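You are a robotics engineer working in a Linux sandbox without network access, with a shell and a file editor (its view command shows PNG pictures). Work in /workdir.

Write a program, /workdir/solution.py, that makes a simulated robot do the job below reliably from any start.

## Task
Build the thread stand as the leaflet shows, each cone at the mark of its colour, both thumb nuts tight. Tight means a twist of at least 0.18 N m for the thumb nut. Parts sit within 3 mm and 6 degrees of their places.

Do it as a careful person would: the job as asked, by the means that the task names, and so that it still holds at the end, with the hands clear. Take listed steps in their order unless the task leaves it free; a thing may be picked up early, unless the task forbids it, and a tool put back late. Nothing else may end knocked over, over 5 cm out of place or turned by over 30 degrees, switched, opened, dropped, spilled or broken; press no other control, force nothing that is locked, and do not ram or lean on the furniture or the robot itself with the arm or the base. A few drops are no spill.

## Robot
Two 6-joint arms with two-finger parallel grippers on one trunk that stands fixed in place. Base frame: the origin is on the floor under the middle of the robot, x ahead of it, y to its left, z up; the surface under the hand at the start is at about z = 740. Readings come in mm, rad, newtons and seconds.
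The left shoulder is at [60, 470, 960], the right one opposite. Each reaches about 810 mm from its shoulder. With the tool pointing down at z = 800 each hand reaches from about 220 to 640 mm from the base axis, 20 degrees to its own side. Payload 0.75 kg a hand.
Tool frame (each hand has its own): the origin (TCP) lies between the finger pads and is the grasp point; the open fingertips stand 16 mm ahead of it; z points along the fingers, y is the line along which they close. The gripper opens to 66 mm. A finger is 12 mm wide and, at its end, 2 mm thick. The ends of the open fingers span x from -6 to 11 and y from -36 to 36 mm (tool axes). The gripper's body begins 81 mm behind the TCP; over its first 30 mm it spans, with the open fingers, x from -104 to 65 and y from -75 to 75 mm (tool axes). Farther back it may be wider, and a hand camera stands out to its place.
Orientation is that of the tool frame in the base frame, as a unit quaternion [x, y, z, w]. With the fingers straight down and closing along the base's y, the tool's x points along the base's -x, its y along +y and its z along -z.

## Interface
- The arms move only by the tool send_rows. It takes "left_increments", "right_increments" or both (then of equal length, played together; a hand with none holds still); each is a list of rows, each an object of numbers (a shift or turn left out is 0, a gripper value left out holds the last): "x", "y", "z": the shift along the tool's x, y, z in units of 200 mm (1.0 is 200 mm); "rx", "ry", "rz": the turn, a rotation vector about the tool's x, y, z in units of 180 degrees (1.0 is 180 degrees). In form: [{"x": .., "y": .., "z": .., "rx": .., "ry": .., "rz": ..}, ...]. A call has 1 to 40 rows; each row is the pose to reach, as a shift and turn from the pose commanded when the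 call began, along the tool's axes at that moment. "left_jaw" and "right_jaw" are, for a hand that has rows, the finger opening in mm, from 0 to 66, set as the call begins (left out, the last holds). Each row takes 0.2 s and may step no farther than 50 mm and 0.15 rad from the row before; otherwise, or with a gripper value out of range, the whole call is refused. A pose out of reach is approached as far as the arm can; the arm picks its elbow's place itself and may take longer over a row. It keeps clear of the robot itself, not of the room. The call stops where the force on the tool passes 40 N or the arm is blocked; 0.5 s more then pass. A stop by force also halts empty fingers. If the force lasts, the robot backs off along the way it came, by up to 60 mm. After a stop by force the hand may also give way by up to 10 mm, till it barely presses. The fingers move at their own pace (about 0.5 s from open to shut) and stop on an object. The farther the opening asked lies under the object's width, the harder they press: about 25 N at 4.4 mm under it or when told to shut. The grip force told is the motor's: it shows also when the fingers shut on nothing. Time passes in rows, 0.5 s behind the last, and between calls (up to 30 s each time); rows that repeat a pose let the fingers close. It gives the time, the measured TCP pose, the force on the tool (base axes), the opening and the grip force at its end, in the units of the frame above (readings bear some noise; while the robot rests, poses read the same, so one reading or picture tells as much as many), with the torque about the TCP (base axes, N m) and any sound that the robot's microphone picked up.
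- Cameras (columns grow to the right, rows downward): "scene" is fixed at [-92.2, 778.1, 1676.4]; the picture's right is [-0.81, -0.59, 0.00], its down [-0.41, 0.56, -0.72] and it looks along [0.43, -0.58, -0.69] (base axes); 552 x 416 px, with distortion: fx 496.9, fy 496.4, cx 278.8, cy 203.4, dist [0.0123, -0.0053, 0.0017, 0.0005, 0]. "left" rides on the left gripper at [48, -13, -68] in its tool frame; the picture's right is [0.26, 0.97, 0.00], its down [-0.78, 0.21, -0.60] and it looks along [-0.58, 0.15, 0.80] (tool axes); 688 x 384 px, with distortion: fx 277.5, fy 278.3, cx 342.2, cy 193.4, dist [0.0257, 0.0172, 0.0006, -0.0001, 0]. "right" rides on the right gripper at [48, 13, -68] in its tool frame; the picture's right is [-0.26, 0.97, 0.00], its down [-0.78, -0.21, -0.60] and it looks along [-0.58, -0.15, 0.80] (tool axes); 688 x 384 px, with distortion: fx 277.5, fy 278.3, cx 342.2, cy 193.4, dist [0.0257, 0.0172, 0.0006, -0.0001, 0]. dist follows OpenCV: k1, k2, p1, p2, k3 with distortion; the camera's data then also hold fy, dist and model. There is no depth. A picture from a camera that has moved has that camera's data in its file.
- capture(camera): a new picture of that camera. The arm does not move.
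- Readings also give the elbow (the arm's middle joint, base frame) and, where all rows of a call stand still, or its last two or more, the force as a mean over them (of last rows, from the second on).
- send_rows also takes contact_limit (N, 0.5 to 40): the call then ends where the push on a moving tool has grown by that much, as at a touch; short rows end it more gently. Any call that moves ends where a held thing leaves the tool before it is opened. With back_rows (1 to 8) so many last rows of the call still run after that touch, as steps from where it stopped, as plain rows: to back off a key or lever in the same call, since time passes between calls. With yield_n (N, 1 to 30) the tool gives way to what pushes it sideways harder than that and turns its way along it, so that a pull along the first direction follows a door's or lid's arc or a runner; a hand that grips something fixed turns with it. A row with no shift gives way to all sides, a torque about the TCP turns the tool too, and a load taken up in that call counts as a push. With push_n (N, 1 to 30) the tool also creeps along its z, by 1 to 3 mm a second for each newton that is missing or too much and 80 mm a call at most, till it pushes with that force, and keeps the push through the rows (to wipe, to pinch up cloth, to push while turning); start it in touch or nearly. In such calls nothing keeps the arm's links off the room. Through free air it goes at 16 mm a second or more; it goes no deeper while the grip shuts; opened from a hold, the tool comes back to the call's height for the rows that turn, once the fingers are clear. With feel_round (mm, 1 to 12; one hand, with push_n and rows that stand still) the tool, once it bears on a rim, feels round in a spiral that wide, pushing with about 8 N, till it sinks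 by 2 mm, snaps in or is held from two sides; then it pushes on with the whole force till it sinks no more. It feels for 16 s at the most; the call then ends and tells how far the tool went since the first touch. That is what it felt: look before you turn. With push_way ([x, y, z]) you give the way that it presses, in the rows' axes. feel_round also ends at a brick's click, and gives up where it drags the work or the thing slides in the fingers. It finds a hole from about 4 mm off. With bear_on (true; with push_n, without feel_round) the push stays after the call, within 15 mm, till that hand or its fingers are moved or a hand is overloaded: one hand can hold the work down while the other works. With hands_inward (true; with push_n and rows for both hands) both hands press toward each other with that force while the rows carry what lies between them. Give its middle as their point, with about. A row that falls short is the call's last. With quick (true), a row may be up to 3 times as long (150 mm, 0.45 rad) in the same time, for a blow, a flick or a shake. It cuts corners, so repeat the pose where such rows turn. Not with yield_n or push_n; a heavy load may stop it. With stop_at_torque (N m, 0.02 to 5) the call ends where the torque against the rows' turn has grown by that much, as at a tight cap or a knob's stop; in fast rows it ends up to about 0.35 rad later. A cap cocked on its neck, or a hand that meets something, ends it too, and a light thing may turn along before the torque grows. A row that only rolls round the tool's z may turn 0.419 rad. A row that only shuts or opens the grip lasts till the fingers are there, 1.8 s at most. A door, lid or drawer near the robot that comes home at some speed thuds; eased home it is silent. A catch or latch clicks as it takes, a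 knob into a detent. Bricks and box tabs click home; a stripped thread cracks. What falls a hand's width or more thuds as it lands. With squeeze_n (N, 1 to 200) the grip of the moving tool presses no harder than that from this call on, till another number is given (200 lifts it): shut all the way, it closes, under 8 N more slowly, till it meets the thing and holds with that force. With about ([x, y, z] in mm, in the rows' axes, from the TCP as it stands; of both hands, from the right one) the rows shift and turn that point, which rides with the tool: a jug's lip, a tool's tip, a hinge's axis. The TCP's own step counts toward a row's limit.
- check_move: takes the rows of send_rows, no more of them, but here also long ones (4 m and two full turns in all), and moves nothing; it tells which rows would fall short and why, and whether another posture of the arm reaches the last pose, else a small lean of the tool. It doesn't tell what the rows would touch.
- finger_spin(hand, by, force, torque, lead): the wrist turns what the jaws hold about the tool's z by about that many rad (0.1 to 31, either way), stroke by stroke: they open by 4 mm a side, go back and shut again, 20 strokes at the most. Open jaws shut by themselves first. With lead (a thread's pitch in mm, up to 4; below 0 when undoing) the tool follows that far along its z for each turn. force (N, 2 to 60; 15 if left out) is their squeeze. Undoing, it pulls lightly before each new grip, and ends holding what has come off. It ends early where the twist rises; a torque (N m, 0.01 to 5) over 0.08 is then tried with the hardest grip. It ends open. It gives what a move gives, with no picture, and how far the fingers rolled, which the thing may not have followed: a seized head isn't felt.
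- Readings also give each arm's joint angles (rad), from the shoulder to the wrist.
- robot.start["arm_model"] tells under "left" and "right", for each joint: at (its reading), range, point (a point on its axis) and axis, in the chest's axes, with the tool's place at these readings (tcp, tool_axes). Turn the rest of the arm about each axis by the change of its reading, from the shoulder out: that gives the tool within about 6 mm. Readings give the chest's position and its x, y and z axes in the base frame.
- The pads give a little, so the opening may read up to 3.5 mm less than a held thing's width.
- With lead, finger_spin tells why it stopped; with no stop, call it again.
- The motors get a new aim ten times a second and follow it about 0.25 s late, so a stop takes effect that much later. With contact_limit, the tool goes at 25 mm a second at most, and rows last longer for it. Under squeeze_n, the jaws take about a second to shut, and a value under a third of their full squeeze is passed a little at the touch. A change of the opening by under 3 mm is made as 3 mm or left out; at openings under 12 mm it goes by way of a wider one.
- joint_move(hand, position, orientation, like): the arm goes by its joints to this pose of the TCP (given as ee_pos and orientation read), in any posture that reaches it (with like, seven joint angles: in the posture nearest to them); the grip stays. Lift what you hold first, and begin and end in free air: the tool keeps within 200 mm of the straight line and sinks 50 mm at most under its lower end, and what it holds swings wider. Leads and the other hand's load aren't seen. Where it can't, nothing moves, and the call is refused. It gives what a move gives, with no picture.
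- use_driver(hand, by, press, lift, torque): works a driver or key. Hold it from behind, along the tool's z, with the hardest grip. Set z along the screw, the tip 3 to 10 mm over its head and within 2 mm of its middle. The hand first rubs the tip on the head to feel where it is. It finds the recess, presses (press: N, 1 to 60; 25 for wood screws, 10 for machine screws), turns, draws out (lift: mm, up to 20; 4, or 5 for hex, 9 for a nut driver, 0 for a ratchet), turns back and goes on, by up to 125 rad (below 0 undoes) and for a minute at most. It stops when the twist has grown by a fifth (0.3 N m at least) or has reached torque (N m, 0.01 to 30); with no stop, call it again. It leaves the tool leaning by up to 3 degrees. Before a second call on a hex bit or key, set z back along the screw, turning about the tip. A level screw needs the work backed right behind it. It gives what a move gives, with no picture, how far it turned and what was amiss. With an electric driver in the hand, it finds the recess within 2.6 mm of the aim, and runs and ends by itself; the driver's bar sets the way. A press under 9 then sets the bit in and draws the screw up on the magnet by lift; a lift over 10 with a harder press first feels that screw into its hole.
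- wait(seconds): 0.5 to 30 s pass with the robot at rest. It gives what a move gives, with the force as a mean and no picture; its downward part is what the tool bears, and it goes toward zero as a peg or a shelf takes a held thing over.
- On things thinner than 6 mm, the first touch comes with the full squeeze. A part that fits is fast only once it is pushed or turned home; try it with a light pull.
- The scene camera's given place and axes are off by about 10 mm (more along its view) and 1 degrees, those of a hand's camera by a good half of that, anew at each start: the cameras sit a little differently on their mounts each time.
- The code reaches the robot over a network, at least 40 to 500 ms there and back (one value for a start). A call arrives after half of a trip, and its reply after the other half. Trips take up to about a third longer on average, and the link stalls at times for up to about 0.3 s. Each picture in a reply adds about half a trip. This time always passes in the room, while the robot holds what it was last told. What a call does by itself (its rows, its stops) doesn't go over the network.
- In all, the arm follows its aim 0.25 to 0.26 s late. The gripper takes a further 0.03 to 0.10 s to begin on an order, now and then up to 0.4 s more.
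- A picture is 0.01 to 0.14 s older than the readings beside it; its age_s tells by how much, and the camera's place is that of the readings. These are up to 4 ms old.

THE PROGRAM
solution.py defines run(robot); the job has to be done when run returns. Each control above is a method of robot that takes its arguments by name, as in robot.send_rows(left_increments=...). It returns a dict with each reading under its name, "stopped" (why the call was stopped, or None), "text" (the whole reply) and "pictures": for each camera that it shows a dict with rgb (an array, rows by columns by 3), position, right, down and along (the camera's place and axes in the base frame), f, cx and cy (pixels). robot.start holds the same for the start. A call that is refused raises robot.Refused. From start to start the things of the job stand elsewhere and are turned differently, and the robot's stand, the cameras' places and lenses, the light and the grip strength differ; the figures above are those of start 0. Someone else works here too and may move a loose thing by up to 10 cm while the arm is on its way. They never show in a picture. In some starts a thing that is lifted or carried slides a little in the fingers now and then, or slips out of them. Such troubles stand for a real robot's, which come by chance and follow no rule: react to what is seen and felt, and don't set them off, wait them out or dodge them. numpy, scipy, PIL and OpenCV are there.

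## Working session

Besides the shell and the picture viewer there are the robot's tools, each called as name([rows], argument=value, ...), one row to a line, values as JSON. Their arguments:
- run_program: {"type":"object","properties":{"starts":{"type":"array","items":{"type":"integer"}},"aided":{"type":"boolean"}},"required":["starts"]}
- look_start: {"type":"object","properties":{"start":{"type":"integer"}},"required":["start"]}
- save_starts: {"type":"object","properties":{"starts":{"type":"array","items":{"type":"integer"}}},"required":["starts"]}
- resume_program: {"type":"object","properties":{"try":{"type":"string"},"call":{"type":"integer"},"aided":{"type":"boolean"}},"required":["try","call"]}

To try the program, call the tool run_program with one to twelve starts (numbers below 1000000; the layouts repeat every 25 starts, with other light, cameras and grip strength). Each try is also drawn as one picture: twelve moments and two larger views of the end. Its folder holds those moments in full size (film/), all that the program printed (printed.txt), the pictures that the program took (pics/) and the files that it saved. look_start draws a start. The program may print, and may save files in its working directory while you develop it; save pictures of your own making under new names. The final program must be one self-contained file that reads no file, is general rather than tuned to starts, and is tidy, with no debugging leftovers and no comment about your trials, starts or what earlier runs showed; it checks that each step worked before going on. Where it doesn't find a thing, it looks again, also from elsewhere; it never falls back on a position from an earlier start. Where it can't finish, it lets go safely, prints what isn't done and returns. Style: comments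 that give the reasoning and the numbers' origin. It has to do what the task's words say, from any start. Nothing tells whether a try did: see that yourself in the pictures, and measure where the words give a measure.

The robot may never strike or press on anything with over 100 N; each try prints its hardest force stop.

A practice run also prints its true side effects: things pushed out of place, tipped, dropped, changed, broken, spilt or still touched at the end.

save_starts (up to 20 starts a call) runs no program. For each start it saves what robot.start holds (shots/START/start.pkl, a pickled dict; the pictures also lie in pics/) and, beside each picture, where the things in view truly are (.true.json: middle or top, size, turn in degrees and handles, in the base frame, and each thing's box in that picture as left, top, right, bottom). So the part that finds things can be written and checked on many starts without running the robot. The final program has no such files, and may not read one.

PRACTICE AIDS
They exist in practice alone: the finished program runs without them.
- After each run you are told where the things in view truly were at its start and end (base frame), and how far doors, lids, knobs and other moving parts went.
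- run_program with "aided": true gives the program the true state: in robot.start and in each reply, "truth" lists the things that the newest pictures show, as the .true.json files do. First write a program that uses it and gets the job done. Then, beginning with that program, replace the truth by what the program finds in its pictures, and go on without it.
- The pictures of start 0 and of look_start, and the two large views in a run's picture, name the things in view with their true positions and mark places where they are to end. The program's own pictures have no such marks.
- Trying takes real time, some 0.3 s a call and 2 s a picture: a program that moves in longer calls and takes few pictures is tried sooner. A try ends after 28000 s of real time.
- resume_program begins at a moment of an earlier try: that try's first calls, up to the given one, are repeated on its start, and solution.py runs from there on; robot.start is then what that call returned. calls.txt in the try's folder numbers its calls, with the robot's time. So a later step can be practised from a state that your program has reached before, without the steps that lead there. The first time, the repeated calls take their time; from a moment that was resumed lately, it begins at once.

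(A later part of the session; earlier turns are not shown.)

```bash
cd /workdir; cat src/h_plan.py
```

```text
# ----------------------------------------------------------------------------
# Planning: grips, free spots, places to look from, and ways between them.
# ----------------------------------------------------------------------------

class Hold:
    """How a kind is gripped: across this width, at one of these heights on its axis and with one of
    these leans (degrees, the best first), reach mm short of the fingertips.  A short part that
    lies against something can also be taken by its two ends, which are length apart."""

    def __init__(self, width, opening, reach, heights, leans, azimuth=0.0, lean_cost=0.1, length=None):
        self.width, self.length, self.opening = width, length, opening
        self.pinch = np.array([3.2, 0.0, 16 - reach])       # the pads' middle line is at x = 3.2
        choices = [(pose(height * UP, leaning(azimuth, lean * DEG)),
                    abs(height - heights[0]) / 25 + abs(lean - leans[0]) * lean_cost)
                   for height, lean in itertools.product(heights, leans)]
        choices += [(pose(length / 2 * UP, turn(0, way * np.pi / 2)), 1.0) for way in (1, -1) if length]
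        self.grips, self.costs = (np.array(column) for column in zip(*choices))
        self.grips = self.grips @ pose(-self.pinch)


# The hand's rail is 67 mm behind the TCP, so over a spindle the hand has to lean.
HOLDS = {DISH: Hold(21, 44, 6, [13], [30, 25, 35, 40, 45, 50]),
         HOLDER: Hold(28, 46, 6, [10], [25, 10, 15, 20, 30, 35, 40, 45, 50]),
         POST: Hold(16, 34, 12, [165, 150, 180], [35, 25, 40, 45, 50, 55, 60]),
         CONE: Hold(46.8, 66, 12, [125], [30, 20, 40, 50]),
         BAR: Hold(24, 44, 7, [4, 6.5, 9], [10, 0, 20, 30], azimuth=np.pi / 2),
         NUT: Hold(27.4, 44, 5, [12], [0, 10, 20, 30, 35, 40, 45, 50])}
# A fallen part is gripped near its centre of mass, with whatever lean its two poses call for.
LEANS = np.arange(-180, 180, 5)
FALLEN_HOLDS = {HOLDER: Hold(28, 46, 6, [10], LEANS, lean_cost=0, length=HOLDER_TOP),
                NUT: Hold(27.4, 44, 5, [12], LEANS, lean_cost=0, length=NUT_TOP),
                CONE: Hold(46.8, 66, 12, [100, 125, 75, 50], LEANS[::2], lean_cost=0),
                POST: Hold(16, 34, 3, [130, 160, 100, 190, 70, 40], LEANS[::2], lean_cost=0)}

APPROACH = 55.0         # the hand comes and goes along its fingers, this far
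NARROW, AMPLE = 4.0, 14.0       # the least clearance at a grip, and what is as good as any
TRUNK_MARGIN = 32.0     # the robot keeps its hands about this far from its trunk
TRUNK_X = 130.0         # nearer than this to the line of the shoulders, the fingers may meet their own arm
JOINT_MM = np.array([450, 450, 350, 120, 150, 80])      # about how far a radian of each joint moves the hand


def hold_for(part):
    return part.fallen and FALLEN_HOLDS.get(part.kind) or HOLDS[part.kind]


class Move:
    """A part's way to a goal: by which arm, with which tool pose in the part's frame."""

    def __init__(self, score, arm, part, grip, goal):
        self.score, self.arm, self.part, self.grip, self.goal = score, arm, part, grip, goal
        self.hold = hold_for(part)


def best_of(moves):
    return max((move for move in moves if move and move.score > -np.inf), key=lambda move: move.score, default=None)


class Planner(Tracer):
    def __init__(self, robot):
        super().__init__(robot)
        self.setbacks = 0       # since the last step was done; each makes the choices more random

    def distance(self, points, reach, but=()):
        """From points (n x 3) to the nearest thing but the bench; parts count only within reach."""
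        free = SURROUNDINGS.distance(apply(inverse(self.leaflet.pose), points))
        for part in self.parts:
            if part not in but and not (part.lost and part.parent is None):
                local = apply(inverse(part.pose), points)
                near = ((local > part.kind.low - reach) & (local < part.kind.high + reach)).all(1)
                if near.any():
                    free[near] = np.minimum(free[near], part.kind.shape.distance(local[near]))
        return free

    def clearance(self, arm, q, gap, but=(), travelling=False):
        """The arm's least distance to anything, for joint angles (..., 6).  On the
        way its load counts too, and so do the other arm and parts that may be anywhere."""
        centres, radii = arm.spheres(q, gap, travelling)
        points, radii = centres.reshape(-1, 3), np.broadcast_to(radii, centres.shape[:-1]).ravel()
        free = np.minimum(self.distance(points, 70, [*but, arm.load]), points[:, 2] - TABLE_Z) - radii
        if travelling:
            others, sizes = arm.other.spheres(arm.other.q, arm.other.gap)
            leeway = 60 if arm.other.load else 15       # with a load it is about to go down and back
            free = np.minimum(free, (cdist(points, others) - sizes).min(1) - radii - leeway)
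            free[radii == 0] = np.minimum(free, points[:, 0] - TRUNK_X)[radii == 0]
            if self.lost():     # going lower than their tops is possible, but dear
                top = TABLE_Z + max(part.kind.high[2] for part in self.lost())
                free = np.minimum(free, np.maximum(points[:, 2] - radii - top, 15))
        else:
            free[radii == 0] *= 3       # the fingertips are placed by sight, and need less room
        near = (points[:, 0] < 310) & (radii < FOREARM_RADIUS)      # hand and load; the links spring from the trunk
        free[near] = np.minimum(free[near], TRUNK.distance(points[near]) - radii[near] - TRUNK_MARGIN)
        return free.reshape(centres.shape[:-1]).min(-1)

    def rate(self, arm, kind, stands, grips, rise, but=()):
        """For parts standing at these poses (n) and these grips (m): the score of the best
        of the part's turns, and that turned grip.  The hand has to come in along its
        fingers and go up by rise, with room and well within its joints' ranges."""
        turned = kind.turns @ grips[:, None]
        T = stands[:, None, None] @ turned
        usable = (T[..., 2, 2] < -0.3) & (np.abs(T[..., 2, 1]) < 0.62)     # from above, closing about level
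        usable[usable] = in_range(arm.joints(T[usable]), 0.04)
        scores = np.where(usable, 0.0, -np.inf)
        for index in np.array_split(np.flatnonzero(scores == 0), 1 + (scores == 0).sum() // 300):
            at = T.reshape(-1, 4, 4)[index]
            q = arm.joints(np.array([at, backed(at, APPROACH / 2), backed(at, APPROACH),
                                     raised(at, rise / 2), raised(at, rise + 12)]))
            room = np.full(len(at), -np.inf)
            possible = in_range(q, 0.04).all(0)
            if possible.any():
                room[possible] = self.clearance(arm, q[:, possible], HOLDS[kind].opening, but).min(0)
            # At 0.75 rad the elbow has 23 mm of reach left, for a load that slides or a part that moves.
            strain = (20 * np.maximum(0.75 - q[..., 2], 0) + 12 * np.maximum(0.45 - q[..., 4], 0)
                      + 1.5 * np.abs(q[..., 3]) + 0.7 * np.abs(q[..., 5])).max(0)
            strain += 8 * at[:, 2, 1] ** 2      # the first finger to touch would push the part up or down
            scores.flat[index] = np.where(room > NARROW, np.minimum(room, AMPLE) - strain, -np.inf)
        scores -= self.random.uniform(0, 1.5 * min(self.setbacks, 4), scores.shape)
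        return scores.max(-1), turned[np.arange(len(grips)), scores.argmax(-1)]

    def ways_to_take(self, arm, part):
        """The score and the grip for each way to take the part from where it is."""
        scores, grips = self.rate(arm, part.kind, part.pose[None], hold_for(part).grips, part.lift)
        return scores[0], grips[0]

    def link(self, arm, part, hold, scores, stands, rise):
        """Given the scores of the ways to hold at one end of a move: for each of these
        poses at its other end, the best score of the whole move and that way's number."""
        usable = np.flatnonzero(scores > -np.inf)
        if not len(usable) or not len(stands):
            return np.full(len(stands), -np.inf), np.zeros(len(stands), int)
        there = self.rate(arm, part.kind, stands, hold.grips[usable], rise, [part])[0]
        both = 0.8 * np.minimum(there, scores[usable]) + 0.1 * (there + scores[usable]) - hold.costs[usable]
        return both.max(1), usable[both.argmax(1)]

    def moves(self, part, stands, rise):
        """For each of these poses, the best single move that takes the part there, or None."""
        found = []
        for arm in self.arms:
            picks, grips = self.ways_to_take(arm, part)
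            scores, ways = self.link(arm, part, hold_for(part), picks, stands, rise)
            found.append([Move(score, arm, part, grips[way], stand) for score, way, stand in zip(scores, ways, stands)])
        return [best_of(options) for options in zip(*found)]

    @contextlib.contextmanager
    def supposing(self, poses):
        """Plans as if the parts in this dict stood at the poses given for them."""
        real = {part: (part.parent, part.local) for part in poses}
        for part, T in poses.items():
            part.parent, part.local = None, T
        yield
        for part in poses:
            part.parent, part.local = real[part]

    def without(self, part):
        return self.supposing({part: raised(part.pose, -500)})

    def spots(self, part, arms, count, tilt=0.0, sway=0.0):
        """Some poses in which the part has room on the bench, within reach of one arm out of each of
        these lists.  Its tilt may be larger by up to sway.  A part on its side may roll, and keeps off the edge."""
        kind = part.kind
        points = apply(self.leaflet.pose, self.random.uniform((BENCH_FRONT, MAT_EDGE, 0), (-20, 400, 0), (9000, 3)))
        points = points[self.distance(points + 2 * UP, 70, [part]) > min(kind.high[:2]) + 5]
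        for choice in arms:
            points = points[sum(np.linalg.norm(points - arm.shoulder[:3, 3], axis=1) < 760 for arm in choice)
                            + np.zeros(len(points)) > 0]
        points = points[:1500]
        yaws, sways = self.random.uniform(0, (2 * np.pi, sway), (len(points), 2)).T
        T = kind.lying(*points.T[:2], yaws, tilt + sways)
        body = apply(T, np.vstack([kind.outline, kind.body]))
        room = self.distance(body.reshape(-1, 3), 30, [part]).reshape(body.shape[:2]).min(1)
        front = apply(inverse(self.leaflet.pose), body)[..., 0].min(1) - BENCH_FRONT
        return T[(room > 9 + kind.high[2] / 40) & (front > (40 if tilt else 10 - 0.4 * kind.radius))][:count]

    def relays(self, part, goals, rise, meanwhile=(), tilt=0.0, sway=0.0):
        """Moves to free spots from which the part can go on to one of these poses, by another
        grip or the other hand, once other parts stand as the dict meanwhile has them."""
        hold = (FALLEN_HOLDS if tilt else HOLDS)[part.kind]
        takers = [arm for arm in self.arms if self.ways_to_take(arm, part)[0].max() > -np.inf]
        with self.supposing(dict(meanwhile)):
            ways = {arm: self.rate(arm, part.kind, goals, hold.grips, rise, [part])[0].max(0) for arm in self.arms}
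        givers = [arm for arm in ways if ways[arm].max() > -np.inf]
        spots = self.spots(part, [takers, givers], 200 if tilt else 120, tilt, sway)
        if not len(spots):
            return []
        resting = part.kind.lying(*apply(spots, [part.kind.middle])[:, 0].T[:2], np.arctan2(-spots[:, 0, 1], spots[:, 1, 1]), tilt)
        with self.supposing(dict(meanwhile)):
            onward = np.max([self.link(arm, part, hold, ways[arm], resting, LIFT)[0] for arm in givers], 0)
        if tilt:        # any new way of lying may help more than none
            onward = np.maximum(onward, self.random.uniform(-25, -15, len(onward)))
        moves = self.moves(part, spots[onward > -np.inf], LIFT)
        waiting = [other.pose[:2, 3] for other in self.known([part]) if other.parent is None]
        for move, score in zip(moves, onward[onward > -np.inf]):
            if move:        # the nearer the better, but the fingers will need room round the other parts too
                crowding = max(0, part.kind.radius + 55 - cdist([move.goal[:2, 3]], waiting).min())
                move.score = min(move.score, score) - np.linalg.norm((move.goal - part.pose)[:2, 3]) / 250 - crowding / 4
        return [move for move in moves if move]

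    def vantage(self, arm, points, distance, slant, along=None):
        """A free tool pose whose camera has most of these points in plain view, from about this far, looking
        about slant degrees off the vertical, and if possible along a given line.  None if there is none."""
        count, mount = 1500, arm.camera.local
        R = leaning(self.random.uniform(-np.pi, np.pi, count), self.random.normal(slant - 33, 9, count) * DEG)
        way = unit(R @ mount[:3, :3] @ (0, -0.2, 1) + self.random.normal(0, 0.2, (count, 3)))
        T = pose(np.mean(points, 0) - distance * way - R @ mount[:3, 3], R)
        q = arm.joints(T)
        usable = np.flatnonzero(in_range(q, 0.12) & (np.abs(q[:, 3]) < 1.2))[:150]
        usable = usable[self.clearance(arm, q[usable], FULL_GAP, travelling=True) > 22] if len(usable) else usable
        fringe = (np.asarray(points)[:, None] + 0.06 * distance * np.vstack([np.eye(3)[:2], -np.eye(3)[:2], [0, 0, 0]])).reshape(-1, 3)
        scores = [Shot(arm, q[k], self.open_view[arm]).plain(fringe, self.known()).mean()
                  - abs(np.arccos(-way[k, 2]) / DEG - slant) / 150 - np.abs(q[k] - arm.q).max() / 30 for k in usable]
        if not len(usable) or max(scores) < 0.15:
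            return None
        earlier = [unit(np.mean(points, 0) - shot.camera[:3, 3]) for shot in self.trail]    # a search needs new sides
        worth = cdist(way[usable], earlier + [UP]).min(1) if along is None else np.abs(way[usable] @ along)
        return T[usable[np.argmax(np.array(scores) * (0.5 + worth.clip(0, 0.7)))]]

    def stepping_stones(self, arm, goal, least, count=900):
        """Joint angles between which a way from the arm to the goal may lead: those straight up or back from
        either end, and random ones with at least this much room, mostly higher and nearer the shoulder."""
        T = arm.tool(arm.q + np.clip(self.random.uniform(-0.25, 1.25, (count, 1)), 0, 1) * (goal - arm.q))
        scale, home = self.random.uniform(15, 150, (count, 1)), unit((arm.shoulder - T)[:, :3, 3] * (1, 1, 0))
        T = shifted(T, scale * (0.8 * self.random.standard_normal((count, 3)) + 0.5 * home + UP))
        T[:, :3, :3] = turn(2, self.random.normal(0, scale[:, 0] / 300)) @ T[:, :3, :3]
        steps = np.array([20, 45, 80, 130, 200, 270, 340])
        ends = np.vstack([away(arm.tool(end), steps) for away in (raised, backed) for end in (arm.q, goal)])
        q, least = arm.joints(np.vstack([ends, T])), np.repeat([AMPLE, least], [len(ends), count])
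        q, least = (a[in_range(q, 0.05)][:400] for a in (q, least))
        return q[self.clearance(arm, q, arm.gap, travelling=True) > least] if len(q) else q

    def route(self, arm, goal):
        """Joint angles row by row from the arm to the goal.  Where many tight stones
        only lead the search astray, it is tried again with the roomy ones."""
        for least in (AMPLE, 40, 70, 25):
            rows = self.cross(arm, np.vstack([arm.q, goal, self.stepping_stones(arm, goal, least)]))
            if rows is not None:
                return rows
        raise Trouble(f"the {arm.side} arm finds no free way")

    def cross(self, arm, nodes):
        """Rows from the first of these joint angles to the second, or None.  A lazy roadmap: the cheapest
        way over the others is checked, and costs more the closer it passes to anything."""
        room = self.clearance(arm, nodes, arm.gap, travelling=True)
        lengths, roomy, checked = cdist(nodes * JOINT_MM, nodes * JOINT_MM), np.clip(room, 10, 90), {}
        costs = lengths + 60 + lengths ** 2 / (roomy + roomy[:, None])      # until checked, long tight legs are suspect

        def along(a, b):
            return np.linspace(nodes[a], nodes[b], int(lengths[a, b] / 10) + 2)

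        def check(a, b):
            free = self.clearance(arm, along(a, b), arm.gap, travelling=True)
            gone = np.linspace(0, lengths[a, b], len(free))
            floor = np.minimum(11, np.minimum(room[a] + 0.15 * gone, room[b] + 0.15 * gone[::-1]) - 1.5)
            costs[a, b] = costs[b, a] = (np.inf if (free < floor).any()
                                         else lengths[a, b] + 60 + 1.5 * np.maximum(32 - free, 0).sum())
            checked[a, b], checked[b, a] = free, free[::-1]

        for _ in range(700):
            total, before = dijkstra(costs, indices=0, return_predecessors=True)
            if total[1] == np.inf:
                break
            way = [1]
            while way[0]:
                way.insert(0, before[way[0]])
            legs = list(zip(way, way[1:]))
            if all(leg in checked for leg in legs):
                if all(leg in checked for leg in itertools.combinations(way, 2)):
                    return np.vstack([paced(along(a, b), lengths[a, b], checked[a, b]) for a, b in legs])
                legs = itertools.combinations(way, 2)       # a free way: now try its short cuts
            for leg in set(legs) - set(checked):
                check(*leg)
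        return None


def paced(line, length, room):
    """Rows along a straight line of joint angles: slower where there is little room,
    and starting and ending gently, since the arm lags and would cut the corner."""
    marks, done, rows = np.linspace(0, length, len(line)), 0.0, []
    while done < length:
        near = room[np.abs(marks - done - 15) < 45].min()
        done += min(np.clip(near, 12, 42), 12 + 0.8 * done, 6 + 0.55 * (length - done))
        rows.append(line[0] + (line[-1] - line[0]) * min(done / length, 1))
    return np.array(rows + [line[-1]])
```

```bash
cd /workdir; cat src/i_handle.py
```

```text
# ----------------------------------------------------------------------------
# Handling: looking round, picking, carrying, fitting and screwing parts.
# ----------------------------------------------------------------------------

# Tool poses (x, y, z, azimuth, lean), higher than any part, whose pictures cover the work place.
SURVEY = {"left": [(300, 200, 1080, 0, 5), (420, 140, 1060, 10, 10), (440, 420, 1070, -10, 15),
                   (270, 450, 1080, -25, 0)],
          "right": [(400, -100, 1040, 45, 15), (270, -40, 1080, 10, 0), (400, -220, 1050, 10, 12),
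                    (270, -260, 1060, 15, 0)]}
PARKED = {"left": (250, 560, 1060, 0, 5), "right": (250, -400, 1040, 0, 5)}

# On its place: how a part may be off by its play, or by not being quite down.
PLAY = {DISH: spread(0.5, 2, 1), HOLDER: spread(0.5, 2, 1), POST: POST_PLAY + spread(0, 2),
        CONE: spread(1.5, 2, 1), BAR: spread(2, 2, 0.4, 0.4), NUT: spread(0.7, 2, 1)}

# The twist read on a free nut is the wrist's friction, up to 0.07 N m with a noise of 0.025.
# Once the nut bears on the bar it grows by about 0.6 N m a radian; 0.18 is asked for.
# A grip of 25 N slips at about 0.3, and then reads anything from there down.
BEARING, ENOUGH, TIGHT = 0.13, 0.24, 0.33
TURN_STEP = 0.11
PITCH, MOST_TURNS = 1.0, 11         # an M6 thread; the nut has under 7 mm to go


def tool_at(x, y, z, azimuth, lean):
    return pose((x, y, z), leaning(azimuth * DEG, lean * DEG))


class Place:
    """Where a part belongs, on a parent or on the bench (None).  The part goes on from rise mm
    higher up, finds its way in from catch mm off, and comes to rest short mm too high."""

    def __init__(self, name, kind, parent, local, rise=0.0, catch=1.0, short=0.0):
        self.name, self.kind, self.parent, self.local = name, kind, parent, local
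        self.rise, self.catch, self.short = rise, catch, short
        self.part, self.done, self.faults = None, False, 0
        self.twists = []        # those read while a nut was turned here

    @property
    def pose(self):
        return self.parent.pose @ self.local if self.parent else self.local

    def gates(self, arm):
        """The points of the part that have to find their way in, one after the other.  Each
        comes with a function: the part's pose as that point enters, aimed an offset beside."""
        return [(np.zeros(3), lambda offset: shifted(self.pose, (*offset, self.rise)))] if self.rise else []


def is_tight(twists):
    """A nut keeps the highest twist that it has been given.  Three readings have to show that,
    or the last two; the longer the fingers have been slipping, the less margin is asked."""
    bearing = sorted(twist for twist in twists if twist > BEARING)
    return sum(twists[-2:]) / 2 > TIGHT or sum(bearing[-3:]) / 3 > max(TIGHT - 0.007 * len(bearing), ENOUGH)


class Hunt:
    """Where to try next for a hole that is believed at offset 0: each try that
    meets the rim makes the offsets within catch of it less likely."""

    def __init__(self, catch):
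        self.catch = catch
        self.offsets = np.dstack(np.mgrid[-14:15, -14:15]).reshape(-1, 2) * catch / 3
        self.odds = (1 + (self.offsets ** 2).sum(1) / catch ** 2 / 3) ** -2.5

    def caught(self, offsets):
        return np.exp(-(cdist(offsets, self.offsets) / self.catch) ** 4)

    def best(self):
        return self.offsets[np.argmax(self.caught(self.offsets) @ self.odds)]

    def failed(self, offsets):
        self.odds *= 1 - 0.85 * self.caught(offsets).mean(0)


class Handler(Planner):
    def travel(self, arm, T):
        arm.find_aim()
        arm.follow(self.route(arm, arm.joints(T)))

    def park(self, arm):
        T = tool_at(*PARKED[arm.side])
        if np.linalg.norm((arm.pose - T)[:3, 3]) > 40:
            self.travel(arm, T)

    def by_nearness(self, point):
        return sorted(self.arms, key=lambda arm: np.linalg.norm(arm.shoulder[:3, 3] - point))

    def go_see(self, arm, *view):
        """Takes the arm to a vantage and looks.  Gives the shot, or None if there is no vantage."""
        T = self.vantage(arm, *view)
        if T is None:
            return None
        self.travel(arm, T)
        if arm.gap < FULL_GAP - 3 and not arm.load:
            arm.set_jaw(FULL_GAP)
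        return self.look(arm)

    def inspect(self, points, distance, slant, arms=None):
        """Goes to look at these points with the first arm that has a view of them.  Gives the shot, or None."""
        for arm in arms or self.by_nearness(np.mean(points, 0)):
            self.park(arm.other)
            shot = self.go_see(arm, points, distance, slant)
            if shot:
                return shot
        return None

    def survey(self):
        """Looks over the work place with both hands.  A second survey starts afresh, from other places."""
        shots = []
        self.belief.forget()
        for part in self.parts:
            part.lost = part is not self.leaflet
        self.park(self.right)
        for arm in self.arms:
            for place in SURVEY[arm.side]:
                other = self.random.uniform(-1, 1, 5) * (40, 50, 0, 25, 5) * min(self.setbacks, 1)
                self.travel(arm, tool_at(*place + other))
                shots.append(self.shoot(arm, fingers=True))
            self.park(arm)
        self.chart(shots)

    def seek(self):
        """Takes some looks for lost parts: at what may be one, else where they are likeliest by then."""
        points = apply(self.leaflet.pose, WORK_PLACE)
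        near, followed = cdist(points, points) < 90, []
        for looks in itertools.count():
            hints = [hint for hint in self.trace()
                     if sum(np.linalg.norm(hint.mean(0) - old) < 50 for old in followed) < 4]
            if not self.lost() or looks == 10:
                return
            # From this far all of the part is in view, and the fingers are above it however it stands.
            distance = 190 + 0.8 * max(max(part.kind.high[2], part.kind.radius) for part in self.lost())
            if hints:
                followed.append(hints[0].mean(0))
                self.inspect(hints[0], distance, self.random.uniform(18, 40))
            else:
                patch = near[np.argmax(near @ self.odds)]
                self.inspect(points[patch], max(distance, 290), self.random.uniform(15, 40))
                self.odds[patch] *= 0.6

    def pick(self, move):
        arm, part, hold, planned = move.arm, move.part, move.hold, move.part.pose

        def tool(distance):
            return backed(part.pose @ move.grip, distance)

        def still_there():
            shot = self.look(arm)
            if part not in self.known() or np.linalg.norm((part.pose - planned)[:3, 3]) > 8:
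                raise Trouble(f"the {part.kind.name} has been moved")
            return part in shot.fits

        self.park(arm.other)
        if arm.gap > hold.opening + 3:
            arm.set_jaw(hold.opening)
        far = arm.joints(tool(APPROACH + 90))       # a first look, before the hand is among the things
        if in_range(far, 0.05) and self.clearance(arm, far, arm.gap, travelling=True) > 15:
            self.travel(arm, tool(APPROACH + 90))
            still_there()
        self.travel(arm, tool(APPROACH))
        if arm.gap < hold.opening - 3:
            arm.set_jaw(hold.opening)
        seen = still_there()
        arm.way_out = arm.pose[:3, 3]
        arm.glide(tool(APPROACH / 3))
        if not (still_there() or seen):
            self.lose(part)
            raise Trouble(f"the {part.kind.name} is not in view")
        arm.glide(tool(5), 4)
        arm.settle(tool(0), hold.pinch)
        self.grip(arm, part, hold.length if abs(move.grip[2, 1]) > 0.9 else hold.width)
        # The pads centre the part and set it parallel to themselves.
        pinch, lift = pose(hold.pinch), raised(arm.pose, part.lift)
        off = untwist(inverse(arm.pose @ pinch) @ part.pose @ move.grip @ pinch) * (1, 0, 1, 0, 1, 0)
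        local = pinch @ twist(off) @ inverse(move.grip @ pinch)
        slip = part.kind.slip(inverse(local) @ pinch)
        part.rest(arm, local, slip / 30, slip, 0)
        arm.load, arm.held_gap, arm.pinch, arm.way_out = part, arm.gap, hold.pinch, lift[:3, 3]
        arm.glide(lift, 5, free=False)
        arm.way_out = None
        self.look(arm)

    def grip(self, arm, part, width):
        arm.set_jaw(0)
        if not -4 < arm.gap - width < 2:       # the pads give by up to 3.5 mm
            raise Trouble(f"the fingers missed the {part.kind.name}")

    def face(self, arm, place):
        """Of the turns about its axis that leave the load the same, takes the best for this place as its own."""
        part = arm.load
        scores, grips = self.rate(arm, part.kind, place.pose[None], inverse(part.local)[None], place.rise)
        if scores[0, 0] == -np.inf:
            raise Trouble(f"the {part.kind.name} cannot be set down as it is held")
        part.rename(inverse(grips[0, 0] @ part.local))
        part.held_at(part.local)

    def witnesses(self, arm, place):
        """The hand's own camera looks down along a post, and can hardly tell a slide in the fingers from
        a swing.  So the other hand watches from the side, if it can get there.  Gives a list of it, or none."""
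        points = apply(place.pose, np.outer((25, 60, 100, 140, POST_TOP), UP))
        with contextlib.suppress(Trouble):
            if place.kind is POST and place.rise and any(
                    self.go_see(arm.other, points, distance, 60, arm.pose[:3, 1]) for distance in (270, 360)):
                return [arm.other]
        return []

    def put(self, arm, place):
        part, planned, offset = arm.load, place.pose, (0, 0)

        def tool(height):
            return shifted(place.pose, (*offset, height)) @ inverse(part.local)

        def off_place():
            return (part.pose - place.pose)[:3, 3]

        def watch():
            for eye in eyes:
                self.look(eye)

        self.park(arm.other)
        self.face(arm, place)
        self.travel(arm, tool(place.rise + 22))
        self.look(arm)
        eyes = self.witnesses(arm, place) + [arm]
        if place.parent and (place.parent not in self.known() or np.linalg.norm((place.pose - planned)[:3, 3]) > 8):
            raise Trouble(f"the {place.parent.kind.name} has been moved")
        arm.way_out = tool(place.rise + 22)[:3, 3]
        for hole, entry in place.gates(arm):
            self.thread(arm, hole, entry, place.catch, watch)
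        if place.rise and place.catch < 2:      # a snug part shows where its pin truly is
            offset = off_place()[:2]
        height, last = off_place()[2], place.short + 4
        for height in np.linspace(height, last, int(np.ceil((height - last) / 25)) + 1)[1:] if height > last else []:
            arm.glide(tool(height), 5, free=False)
        for press, allowed in ((1.5, 3.5), (5.0, 10.0 + 4 * self.setbacks)):      # let go a little high, it drops home
            arm.glide(tool(place.short - press), 2.5, free=False)
            watch()
            highest = (apply(part.pose, part.kind.outline) - apply(place.pose, part.kind.outline))[:, 2].max()
            if highest < place.short + allowed:
                return self.release(arm, place)
        raise Trouble(f"the {part.kind.name} does not go down")

    def thread(self, arm, hole, entry, catch, watch):
        """Taps until this point of the load has gone in by half the depth of a tap, and not down beside its way in."""
        part, hunt = arm.load, Hunt(catch)
        for _ in range(12):
            offset = hunt.best()
            beside = arm.tap(entry(offset) @ inverse(part.local), apply(part.local, hole), 0.4 * catch)
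            watch()
            off = apply(part.pose, hole) - apply(entry((0, 0)), hole)
            if off[2] < -TAP / 2 and np.linalg.norm(off[:2]) < catch + 4:
                return
            hunt.failed([offset + beside, off[:2]])
            arm.glide(raised(arm.pose, TAP - off[2]), 4, free=False)
            watch()
        raise Trouble(f"the {part.kind.name} does not go on")

    def release(self, arm, place):
        part, way_out = arm.load, backed(arm.pose, APPROACH)
        self.seat(part, place)
        arm.load, arm.way_out = None, way_out[:3, 3]
        arm.set_jaw(arm.opening)
        arm.glide(way_out, 7)
        arm.way_out = None
        self.look(arm)

    def seat(self, part, place):
        """Takes a part that has left the fingers to be on this place, till pictures tell better."""
        if part.fallen:
            part.rest(None, part.pose, part.kind.askew(3), part.kind.askew(3), LIFT)
        elif place.parent is None:
            level = standing(*part.pose[:2, 3], part.kind.lowest(place.pose), yaw_of(part.pose))
            part.stand(level, part.kind.level(2 + 10 * tilt_of(part.pose)))
        else:
            local, play = inverse(place.parent.pose) @ raised(place.pose, place.short), PLAY[part.kind]
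            part.rest(place.parent, local, play / 2, play, place.rise + 16)
            part.place, place.part, place.twists = place, part, []
            self.foot.loosen(FOOT.level(0.5))

    def stroke(self, arm, nut):
        """Tool poses about a nut's foot for one clockwise stroke.  The fingers point straight down
        if the arm reaches that far; else they lean, and the whole hand swings round the nut."""
        angles = np.arange(20, -21, -1) * TURN_STEP
        azimuth = np.arctan2(*(nut.pose - arm.shoulder)[1::-1, 3])
        for lean in np.array([0, 15, 20, 25, 30, 35, 40]) * DEG:
            grips = pose((13 + 5 * np.sin(lean)) * UP, leaning(azimuth + angles, lean)) @ pose(-11 * UP)
            q = arm.joints(np.array([shifted(grips, nut.pose[:3, 3] + height * UP) for height in (-7, 0, 45)]))
            good = (in_range(q, 0.05) & (np.abs(q[..., 3]) < 1.1)).all(0)
            good &= self.clearance(arm, q[1], HOLDS[NUT].opening, [nut]) > NARROW
            within = np.abs(angles) < np.abs(angles[~good]).min(initial=np.inf)
            if within.sum() * TURN_STEP > 1.6:
                return grips[within]
        raise Trouble(f"the {arm.side} arm cannot turn the {nut.kind.name}")

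    def tighten(self, place):
        """Screws a nut down stroke by stroke, till the twist shows that it is tight.  Once it bears, the
        twist is read after each row, and the fingers grip anew before they can work their way off it."""
        nut, twists = place.part, place.twists
        arm = self.by_nearness(nut.pose[:3, 3])[0]
        grips, done = self.stroke(arm, nut), 0

        def tools(height=0.0):
            return shifted(grips, nut.pose[:3, 3] + height * UP)

        self.park(arm.other)
        self.travel(arm, tools(40)[0])
        arm.set_jaw(HOLDS[NUT].opening)
        if nut not in self.look(arm).fits:
            raise Trouble(f"the {nut.kind.name} is not in view")
        arm.way_out = arm.pose[:3, 3]
        arm.glide(tools(4)[0], 6)
        for _ in range(int(2 * np.pi * MOST_TURNS / (TURN_STEP * (len(grips) - 1)))):
            if done:
                arm.follow(arm.joints(tools(2))[done::-1])
            self.look(arm)
            arm.settle(tools()[0], 11 * UP)
            self.grip(arm, nut, HOLDS[NUT].width)
            path, done, slow = arm.joints(tools()) - arm.joints(tools()[0]) + arm.q, 0, 0
            while done < len(path) - 1 and slow < 6 and not is_tight(twists):
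                rows = path[done + 1:][:4 if max(twists[-4:], default=0) < BEARING else 1]
                arm.follow(rows, free=False)
                twists.append(arm.torque[2])
                done, slow = done + len(rows), slow + (len(rows) == 1)
            arm.way_out = tools(40)[done][:3, 3]
            arm.set_jaw(arm.opening)
            nut.local = raised(nut.local, -PITCH * done * TURN_STEP / (2 * np.pi))
            nut.loosen(spread(0.2, 0.5))
            if is_tight(twists):
                break
        arm.glide(tools(40)[done], 6)
        arm.way_out = None
        if not is_tight(twists):
            raise Trouble(f"the {nut.kind.name} does not get tight")
```

```bash
cd /workdir; cat tools/sub.py; grep -n "wrap(" tools/*.py | grep -v "_wrap" | head; grep -n "grip_force\|\.force" src/*.py tools/*.py | cut -c1-120; cat src/d_belief.py src/c_vision.py
```

```text
def sub(path,*pairs):
    path='/workdir/'+path; s=open(path).read()
    for a,b in pairs:
        if isinstance(a,tuple):
            assert s.count(a[0])==1,(path,a[0],s.count(a[0])); i=s.index(a[0]); j=s.index(a[1],i) if a[1] else len(s); s=s[:i]+b+s[j:]
        else:
            assert s.count(a)==1,(path,a,s.count(a)); s=s.replace(a,b)
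    open(path,'w').write(s)
src/e_arm.py:86:        self.gap, self.grip_force = reading["finger_gap"], reading["gripper_force"]
src/e_arm.py:87:        self.force, self.torque = np.array(reading["wrist_force"]), np.array(reading["wrist_torque"])
tools/devrun.py:36:    say(f'   {_tag()} {arm.side[0]} glide z{z-740:.1f} miss {m} rot {untwist(inverse(goal)@arm.pose)[
tools/devrun.py:42:    if _INTIGHT and not free: say(f'      turn n{len(path)} T {arm.torque[2]:.2f} F {arm.force} g{arm
tools/devrun.py:45:def _tap(arm,r,c,goal,point,within): _INTAP.clear(); say(f'   {_tag()} TAP beside {r} ended {arm.miss
tools/devrun.py:56:_wrap(Arm,'set_jaw',after=lambda arm,r,c,*a,**k: say(f'   {_tag()} {arm.side[0]} jaw {a} -> {arm.gap}
tools/episodes.py:43:            if big: print(run[:3],run.split('start')[-1],part.kind.name,'f',arm.grip_force,s[:260])
tools/exp2.py:8:        say(tag,'dq',((arm.q-q0)*1000).round(1),'lag',((arm.q-arm.aim)*1000).round(1),'F',arm.force)
# ----------------------------------------------------------------------------
# What is known of all poses: one extended Kalman filter.
# ----------------------------------------------------------------------------

def spread(shift=0.0, lift=0.0, tilt=0.0, yaw=0.0):
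    """The covariance of a twist: deviations in mm along and across z, and in degrees."""
    return np.diag([shift, shift, lift, tilt * DEG, tilt * DEG, yaw * DEG]) ** 2


class Belief:
    """The joint covariance of the errors of all frames.  The arms' calibration is
    part of it, so every picture of a known part also improves that."""

    def __init__(self):
        self.frames = []
        self.covariance = np.zeros((0, 0))

    def enrol(self, frame):
        self.frames.append(frame)
        self.covariance = np.pad(self.covariance, (0, 6))
        return slice(len(self.covariance) - 6, len(self.covariance))

    def forget(self):
        """Keeps the poses, but is again as unsure of each as when it was set."""
        for frame in self.frames:
            frame.put(frame.parent, frame.local, frame.prior)

    def update(self, H, information, pull, noise):
        """Takes in normal equations for the twist H @ errors + noise."""
        reach = self.covariance @ H.T
        gain = reach @ np.linalg.inv(np.eye(6) + information @ (H @ reach + noise))
        step = gain @ pull
        self.covariance -= gain @ information @ reach.T
        self.covariance = (self.covariance + self.covariance.T) / 2
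        for frame in self.frames:
            frame.correct(step[frame.block])


class Frame:
    """A pose relative to a parent frame (None: the room), with its error in the filter."""

    def __init__(self, belief, parent, local, covariance):
        self.belief, self.block = belief, belief.enrol(self)
        self.put(parent, local, covariance)

    def put(self, parent, local, covariance):
        """Sets the frame anew and forgets what was known of it."""
        self.parent, self.local, self.prior = parent, local, covariance
        self.belief.covariance[self.block] = self.belief.covariance[:, self.block] = 0
        self.loosen(covariance)

    def loosen(self, covariance):
        self.belief.covariance[self.block, self.block] += covariance

    def correct(self, step):
        self.local = self.local @ twist(step)

    def rename(self, T):
        """Makes the pose T of this frame the frame itself, keeping what is known of it."""
        carry, covariance = adjoint(inverse(T)), self.belief.covariance
        covariance[self.block] = carry @ covariance[self.block]
        covariance[:, self.block] = covariance[:, self.block] @ carry.T
        self.local = self.local @ T

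    def locate(self, parent=None):
        """The pose in the room, and its twist for each error of the filter."""
        if parent is None:
            parent = self.parent.locate() if self.parent else (np.eye(4), np.zeros((6, len(self.belief.covariance))))
        J = adjoint(inverse(self.local)) @ parent[1]
        J[:, self.block] += np.eye(6)
        return parent[0] @ self.local, J

    @property
    def pose(self):
        return self.parent.pose @ self.local if self.parent else self.local

    def rides_on(self, other):
        return self is other or self.parent is not None and self.parent.rides_on(other)
# ----------------------------------------------------------------------------
# Fitting a shape's edges to one picture.
# ----------------------------------------------------------------------------

class Samples:
    """Edge samples in a picture: pixel, unit normal into the face seen, look,
    weight, depth, and the pixel's change for a twist of the part (n x 2 x 6)."""

    def __init__(self, uv, normal, look, group, depth, motion):
        self.uv, self.normal, self.look, self.depth, self.motion = uv, normal, look, depth, motion
        self.across = np.einsum("nij,ni->nj", motion, normal)
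        self.group = np.unique(group, return_inverse=True)[1]
        # Samples closer than about 2 px share their noise, and all samples of one
        # edge share its bias (blur, shadow, rounded corners: 0.25 px and 0.2 mm).
        self.count = np.bincount(self.group)[self.group]
        length = np.array([np.ptp(uv[self.group == g], axis=0).max() for g in range(self.group.max() + 1)])
        self.free = np.minimum(self.count, 1 + length[self.group] / 2)
        self.share = np.sqrt(self.free) / self.count    # an edge counts with the root of its length
        self.share[(look == 0).all(1)] *= 0.6           # an edge of either sign is met by chance more often


def sample(image, uv, border):
    """An image's channels at these pixels, interpolated."""
    flat = np.clip(uv, -9, 1e4).reshape(-1, 2).astype(np.float32)
    rows = -(-len(flat) // 1024)        # remap takes at most 32767 a side
    out = cv2.remap(image, np.resize(flat, (rows, 1024, 2)), None, cv2.INTER_LINEAR, borderMode=border)
    return out.reshape(rows * 1024, -1)[:len(flat)].reshape(uv.shape[:-1] + (-1,))


class View:
    """One picture with its lens."""

    def __init__(self, picture):
        self.rgb = cv2.GaussianBlur(picture["rgb"].astype(np.float32), (0, 0), 0.7)
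        self.height, self.width = self.rgb.shape[:2]
        self.focal = np.array([picture["f"], picture.get("fy", picture["f"])])
        self.centre = np.array([picture["cx"], picture["cy"]])
        self.dist = np.asarray(picture.get("dist", np.zeros(5)), float)
        self.clear = np.ones((self.height, self.width), np.uint8)   # 0 where the own fingers are
        # Contrast is judged against the picture's own brightness.
        self.gain = 170.0 / max(np.percentile(self.rgb[::4, ::4].mean(2), 85), 40.0)

    def pixels(self, points):
        """Camera-frame points to pixels, with OpenCV's distortion model."""
        xy = points[..., :2] / np.maximum(points[..., 2:], 1e-3)
        x, y = xy[..., 0], xy[..., 1]
        r = np.minimum(x * x + y * y, 4.0)
        k1, k2, p1, p2, k3 = self.dist
        radial = 1 + r * (k1 + r * (k2 + r * k3))
        return self.centre + self.focal * np.stack([x * radial + 2 * p1 * x * y + p2 * (r + 2 * x * x),
                                                    y * radial + p1 * (r + 2 * y * y) + 2 * p2 * x * y], -1)

    def shows(self, uv, border=3):
        u, v = np.round(np.clip(uv, -1, 1e4)).astype(int).T
        inside = (u >= border) & (u < self.width - border) & (v >= border) & (v < self.height - border)
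        return (inside & (self.clear[np.where(inside, v, 0), np.where(inside, u, 0)] > 0)).T

    def colours(self, uv):
        return sample(self.rgb, uv, cv2.BORDER_REPLICATE)

    def rays(self):
        """Camera-frame directions (n x 3) through the picture, one for 4 x 4 pixels."""
        uv = np.dstack(np.meshgrid(np.arange(1.5, self.width, 4), np.arange(1.5, self.height, 4))).reshape(-1, 2)
        rays = np.insert((uv - self.centre) / self.focal, 2, 1.0, 1)
        for _ in range(5):
            rays[:, :2] -= 0.7 * (self.pixels(rays) - uv) / self.focal
        return rays

    def without(self, rays):
        """A mask that leaves out the fingers and these of the rays, with a margin for blur."""
        hidden = cv2.resize(rays.reshape(self.height // 4, -1).astype(np.uint8), (self.width, self.height))
        return (self.clear * (1 - cv2.dilate(hidden, np.ones((7, 7), np.uint8))))[..., None]

    def samples(self, shape, T, hidden=None):
        """The edges of a shape at pose T (camera frame) that this picture can show."""
        eye = inverse(T)[:3, 3]
        points, tangent, into, look, group = shape.edges(eye)
        seen = apply(T, points)
        keep = np.flatnonzero(~np.isnan(look[:, 0]) & (seen[:, 2] > 15) & self.shows(self.pixels(seen)))
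        keep = keep[~shape.hides(eye, points[keep], -0.4)]
        if hidden is not None and len(keep):
            keep = keep[~hidden(seen[keep])]
        if len(keep) < 6:
            return None
        points, seen, uv = points[keep], seen[keep], self.pixels(seen[keep])
        shift = np.stack([self.pixels(seen + 0.01 * axis) - uv for axis in T[:3, :3].T], -1) / 0.01
        along = unit(np.einsum("nij,nj->ni", shift, tangent[keep]))
        normal = np.c_[-along[:, 1], along[:, 0]]
        normal *= np.where(np.einsum("nij,nj,ni->n", shift, into[keep], normal) < 0, -1, 1)[:, None]
        motion = np.concatenate([shift, np.cross(points[:, None], shift)], -1)
        return Samples(uv, normal, look[keep], group[keep], seen[:, 2], motion)

    def strength(self, step, look):
        """0 to 1: how well a colour step per pixel agrees with an edge's look.
        The cameras' grain alone gives steps of up to about 1.5."""
        step = step * self.gain
        size = np.where((look == 0).all(-1), np.sqrt((step * step).mean(-1)), (step * look).sum(-1))
        return np.maximum(size - 1.5, 0) / (np.abs(size) + 5), size

    def profiles(self, s, reach, pitch):
        """Edge strength along each sample's normal, from -reach to reach pixels."""
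        t = np.arange(-np.ceil(reach / pitch) - 1, np.ceil(reach / pitch) + 2) * pitch
        line = s.uv[:, None] + t[:, None] * s.normal[:, None]
        side = (s.normal[:, ::-1] * (-1, 1))[:, None]
        colour = sum(self.colours(line + k * side) for k in (-1, 0, 1)) / 3
        strength, size = self.strength((colour[:, 2:] - colour[:, :-2]) / (2 * pitch), s.look[:, None])
        return t[1:-1], strength * self.shows(line[:, 1:-1], 1), size

    def slide(self, s, root, prior):
        """The best twist among those that mainly shift the part in the picture."""
        to_shift = s.motion.mean(0) @ root
        reach = np.minimum(3.5 * np.linalg.norm(to_shift, axis=1), 120)
        pitch = max(1.5, np.sqrt(reach.prod()) / 30)
        grid = np.stack(np.meshgrid(*(np.arange(-(r // pitch), r // pitch + 1) * pitch for r in reach)), -1)
        z = grid.reshape(-1, 2) @ np.linalg.pinv(to_shift, 1e-3).T
        z = z[(z * z).sum(1) < 3.6 ** 2]
        few = np.unique(np.linspace(0, len(s.uv) - 1, 70).astype(int))
        uv = s.uv[few] + np.einsum("nij,hj->hni", s.motion[few] @ root, z)
        width = max(1.5, pitch)
        step = (self.colours(uv + width * s.normal[few]) - self.colours(uv - width * s.normal[few])) / 4
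        strength = np.where(self.shows(uv), self.strength(step, s.look[few])[0], 0.2)
        return z[np.argmax(strength @ s.share[few] * len(s.uv) / len(few) - prior * (z * z).sum(1))]

    def shake(self, s, root, start, spread, prior):
        """Cross-entropy search over all six freedoms, on ever sharper edge profiles."""
        across = s.across @ root
        reach = np.clip(3 * np.sqrt(np.einsum("ni,ij,nj->n", across, spread, across)).max(), 4, 45)
        t, strength, _ = self.profiles(s, reach, 1.0)
        strength = strength.astype(np.float32)
        random, mean = np.random.default_rng(0), np.zeros(6)
        for _ in range(8):
            size = np.sqrt(np.einsum("ni,ij,nj->n", across, spread, across).mean())
            if size < 0.5:
                break
            wide = 2 * int(size / 3) + 1
            soft = cv2.blur(cv2.dilate(strength, np.ones((1, wide), np.uint8)), (wide, 1))
            z = mean + random.standard_normal((700, 6)) @ matrix_root(spread).T
            index = np.clip(np.round(z @ across.T - t[0]), 0, len(t) - 1).astype(int)
            score = soft[np.arange(len(across)), index] @ s.share - prior * ((start + z) ** 2).sum(1)
            best = z[np.argsort(-score)[:25]]
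            mean, spread = best.mean(0), 1.3 * np.cov(best.T) + 0.03 * spread
        return start + mean

    def nearest_edges(self, s, reach):
        """For each sample the offset to the likeliest edge near it, and its strength."""
        t, strength, size = self.profiles(s, reach + 1, 0.5)
        peak = (size[:, 1:-1] >= size[:, :-2]) & (size[:, 1:-1] > size[:, 2:])
        score = np.where(peak, strength[:, 1:-1] * np.exp(-2 * (t[1:-1] / reach) ** 2), 0)
        rows, k = np.arange(len(score)), score.argmax(1) + 1
        before, at, after = size[rows, k - 1], size[rows, k], size[rows, k + 1]
        offset = t[k] + np.clip(0.25 * (before - after) / np.minimum(before - 2 * at + after, -1e-6), -0.5, 0.5)
        return offset, strength[rows, k] * (score.max(1) > 0)

    def fit(self, shape, T, covariance, hidden=None):
        """Fits a shape that is expected at T, with this covariance of its twist."""
        root, prior = matrix_root(covariance), 0.15
        s = self.samples(shape, T, hidden)
        if s is None:
            return None
        z, spread = np.zeros(6), np.eye(6)
        to_shift = s.motion.mean(0) @ root
        rest = np.eye(6) - np.linalg.pinv(to_shift, 1e-3) @ to_shift
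        wobble, unslid = (np.sqrt(((s.across @ root @ m) ** 2).sum(1).mean()) for m in (spread, rest))
        if wobble > 2 and wobble > 2.5 * unslid:
            z = self.slide(s, root, prior)
            spread = rest + (np.eye(6) - rest) * (max(1.0, unslid) / wobble) ** 2
            s = self.samples(shape, T @ twist(root @ z), hidden)
        if s is not None and wobble > 0.8:
            z = self.shake(s, root, z, spread, prior)
        for reach in (3.0, 2.2, 2.0):
            s = self.samples(shape, T @ twist(root @ z), hidden)
            if s is None:
                return None
            offset, strength = self.nearest_edges(s, reach)
            noise = 0.2 * s.count / s.free + s.count * (0.25 ** 2 + (0.2 * self.focal[0] / s.depth) ** 2)
            across, step = s.across @ root, np.zeros(6)
            for _ in range(4):
                miss = offset - across @ step
                weight = np.minimum(2 * strength, 1) / (1 + (2.5 * miss / reach) ** 2) ** 2 / noise
                step = np.linalg.solve(across.T @ (weight[:, None] * across) + np.eye(6),
                                       across.T @ (weight * offset) - z)
            z = z + step
        allowed = np.hypot(1.3, 0.45 * self.focal[0] / s.depth)     # close up, the shapes' own errors show
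        found = np.minimum(3 * strength, 1) * np.exp(-(miss / allowed) ** 2)
        return Fit(T @ twist(root @ z), s, weight, offset - across @ step, found)


class Fit:
    """pose: in the camera frame.  information, pull: the normal equations of a twist
    from it.  support: the share of the edges found.  amount: how much edge was in view.
    merit: by how much the edges found outweigh those missed."""

    def __init__(self, T, samples, weight, miss, found):
        self.pose, self.samples, self.found = T, samples, found
        self.information = samples.across.T @ (weight[:, None] * samples.across)
        self.pull = samples.across.T @ (weight * miss)
        self.amount = samples.share.sum()
        self.support = found @ samples.share / self.amount
        self.merit = (self.support - 0.5) * self.amount

    def pull_from(self, T):
        return self.pull + self.information @ untwist(inverse(T) @ self.pose)

    def evidence(self, T, covariance):
        """The log likelihood of the edges found, were the part at T with this covariance."""
        pull, widening = self.pull_from(T), np.eye(6) + self.information @ covariance
        return (pull @ covariance @ np.linalg.solve(widening, pull) - np.linalg.slogdet(widening)[1]) / 2


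def matrix_root(covariance):
    values, vectors = np.linalg.eigh(covariance)
    return vectors * np.sqrt(np.maximum(values, 1e-14))
```

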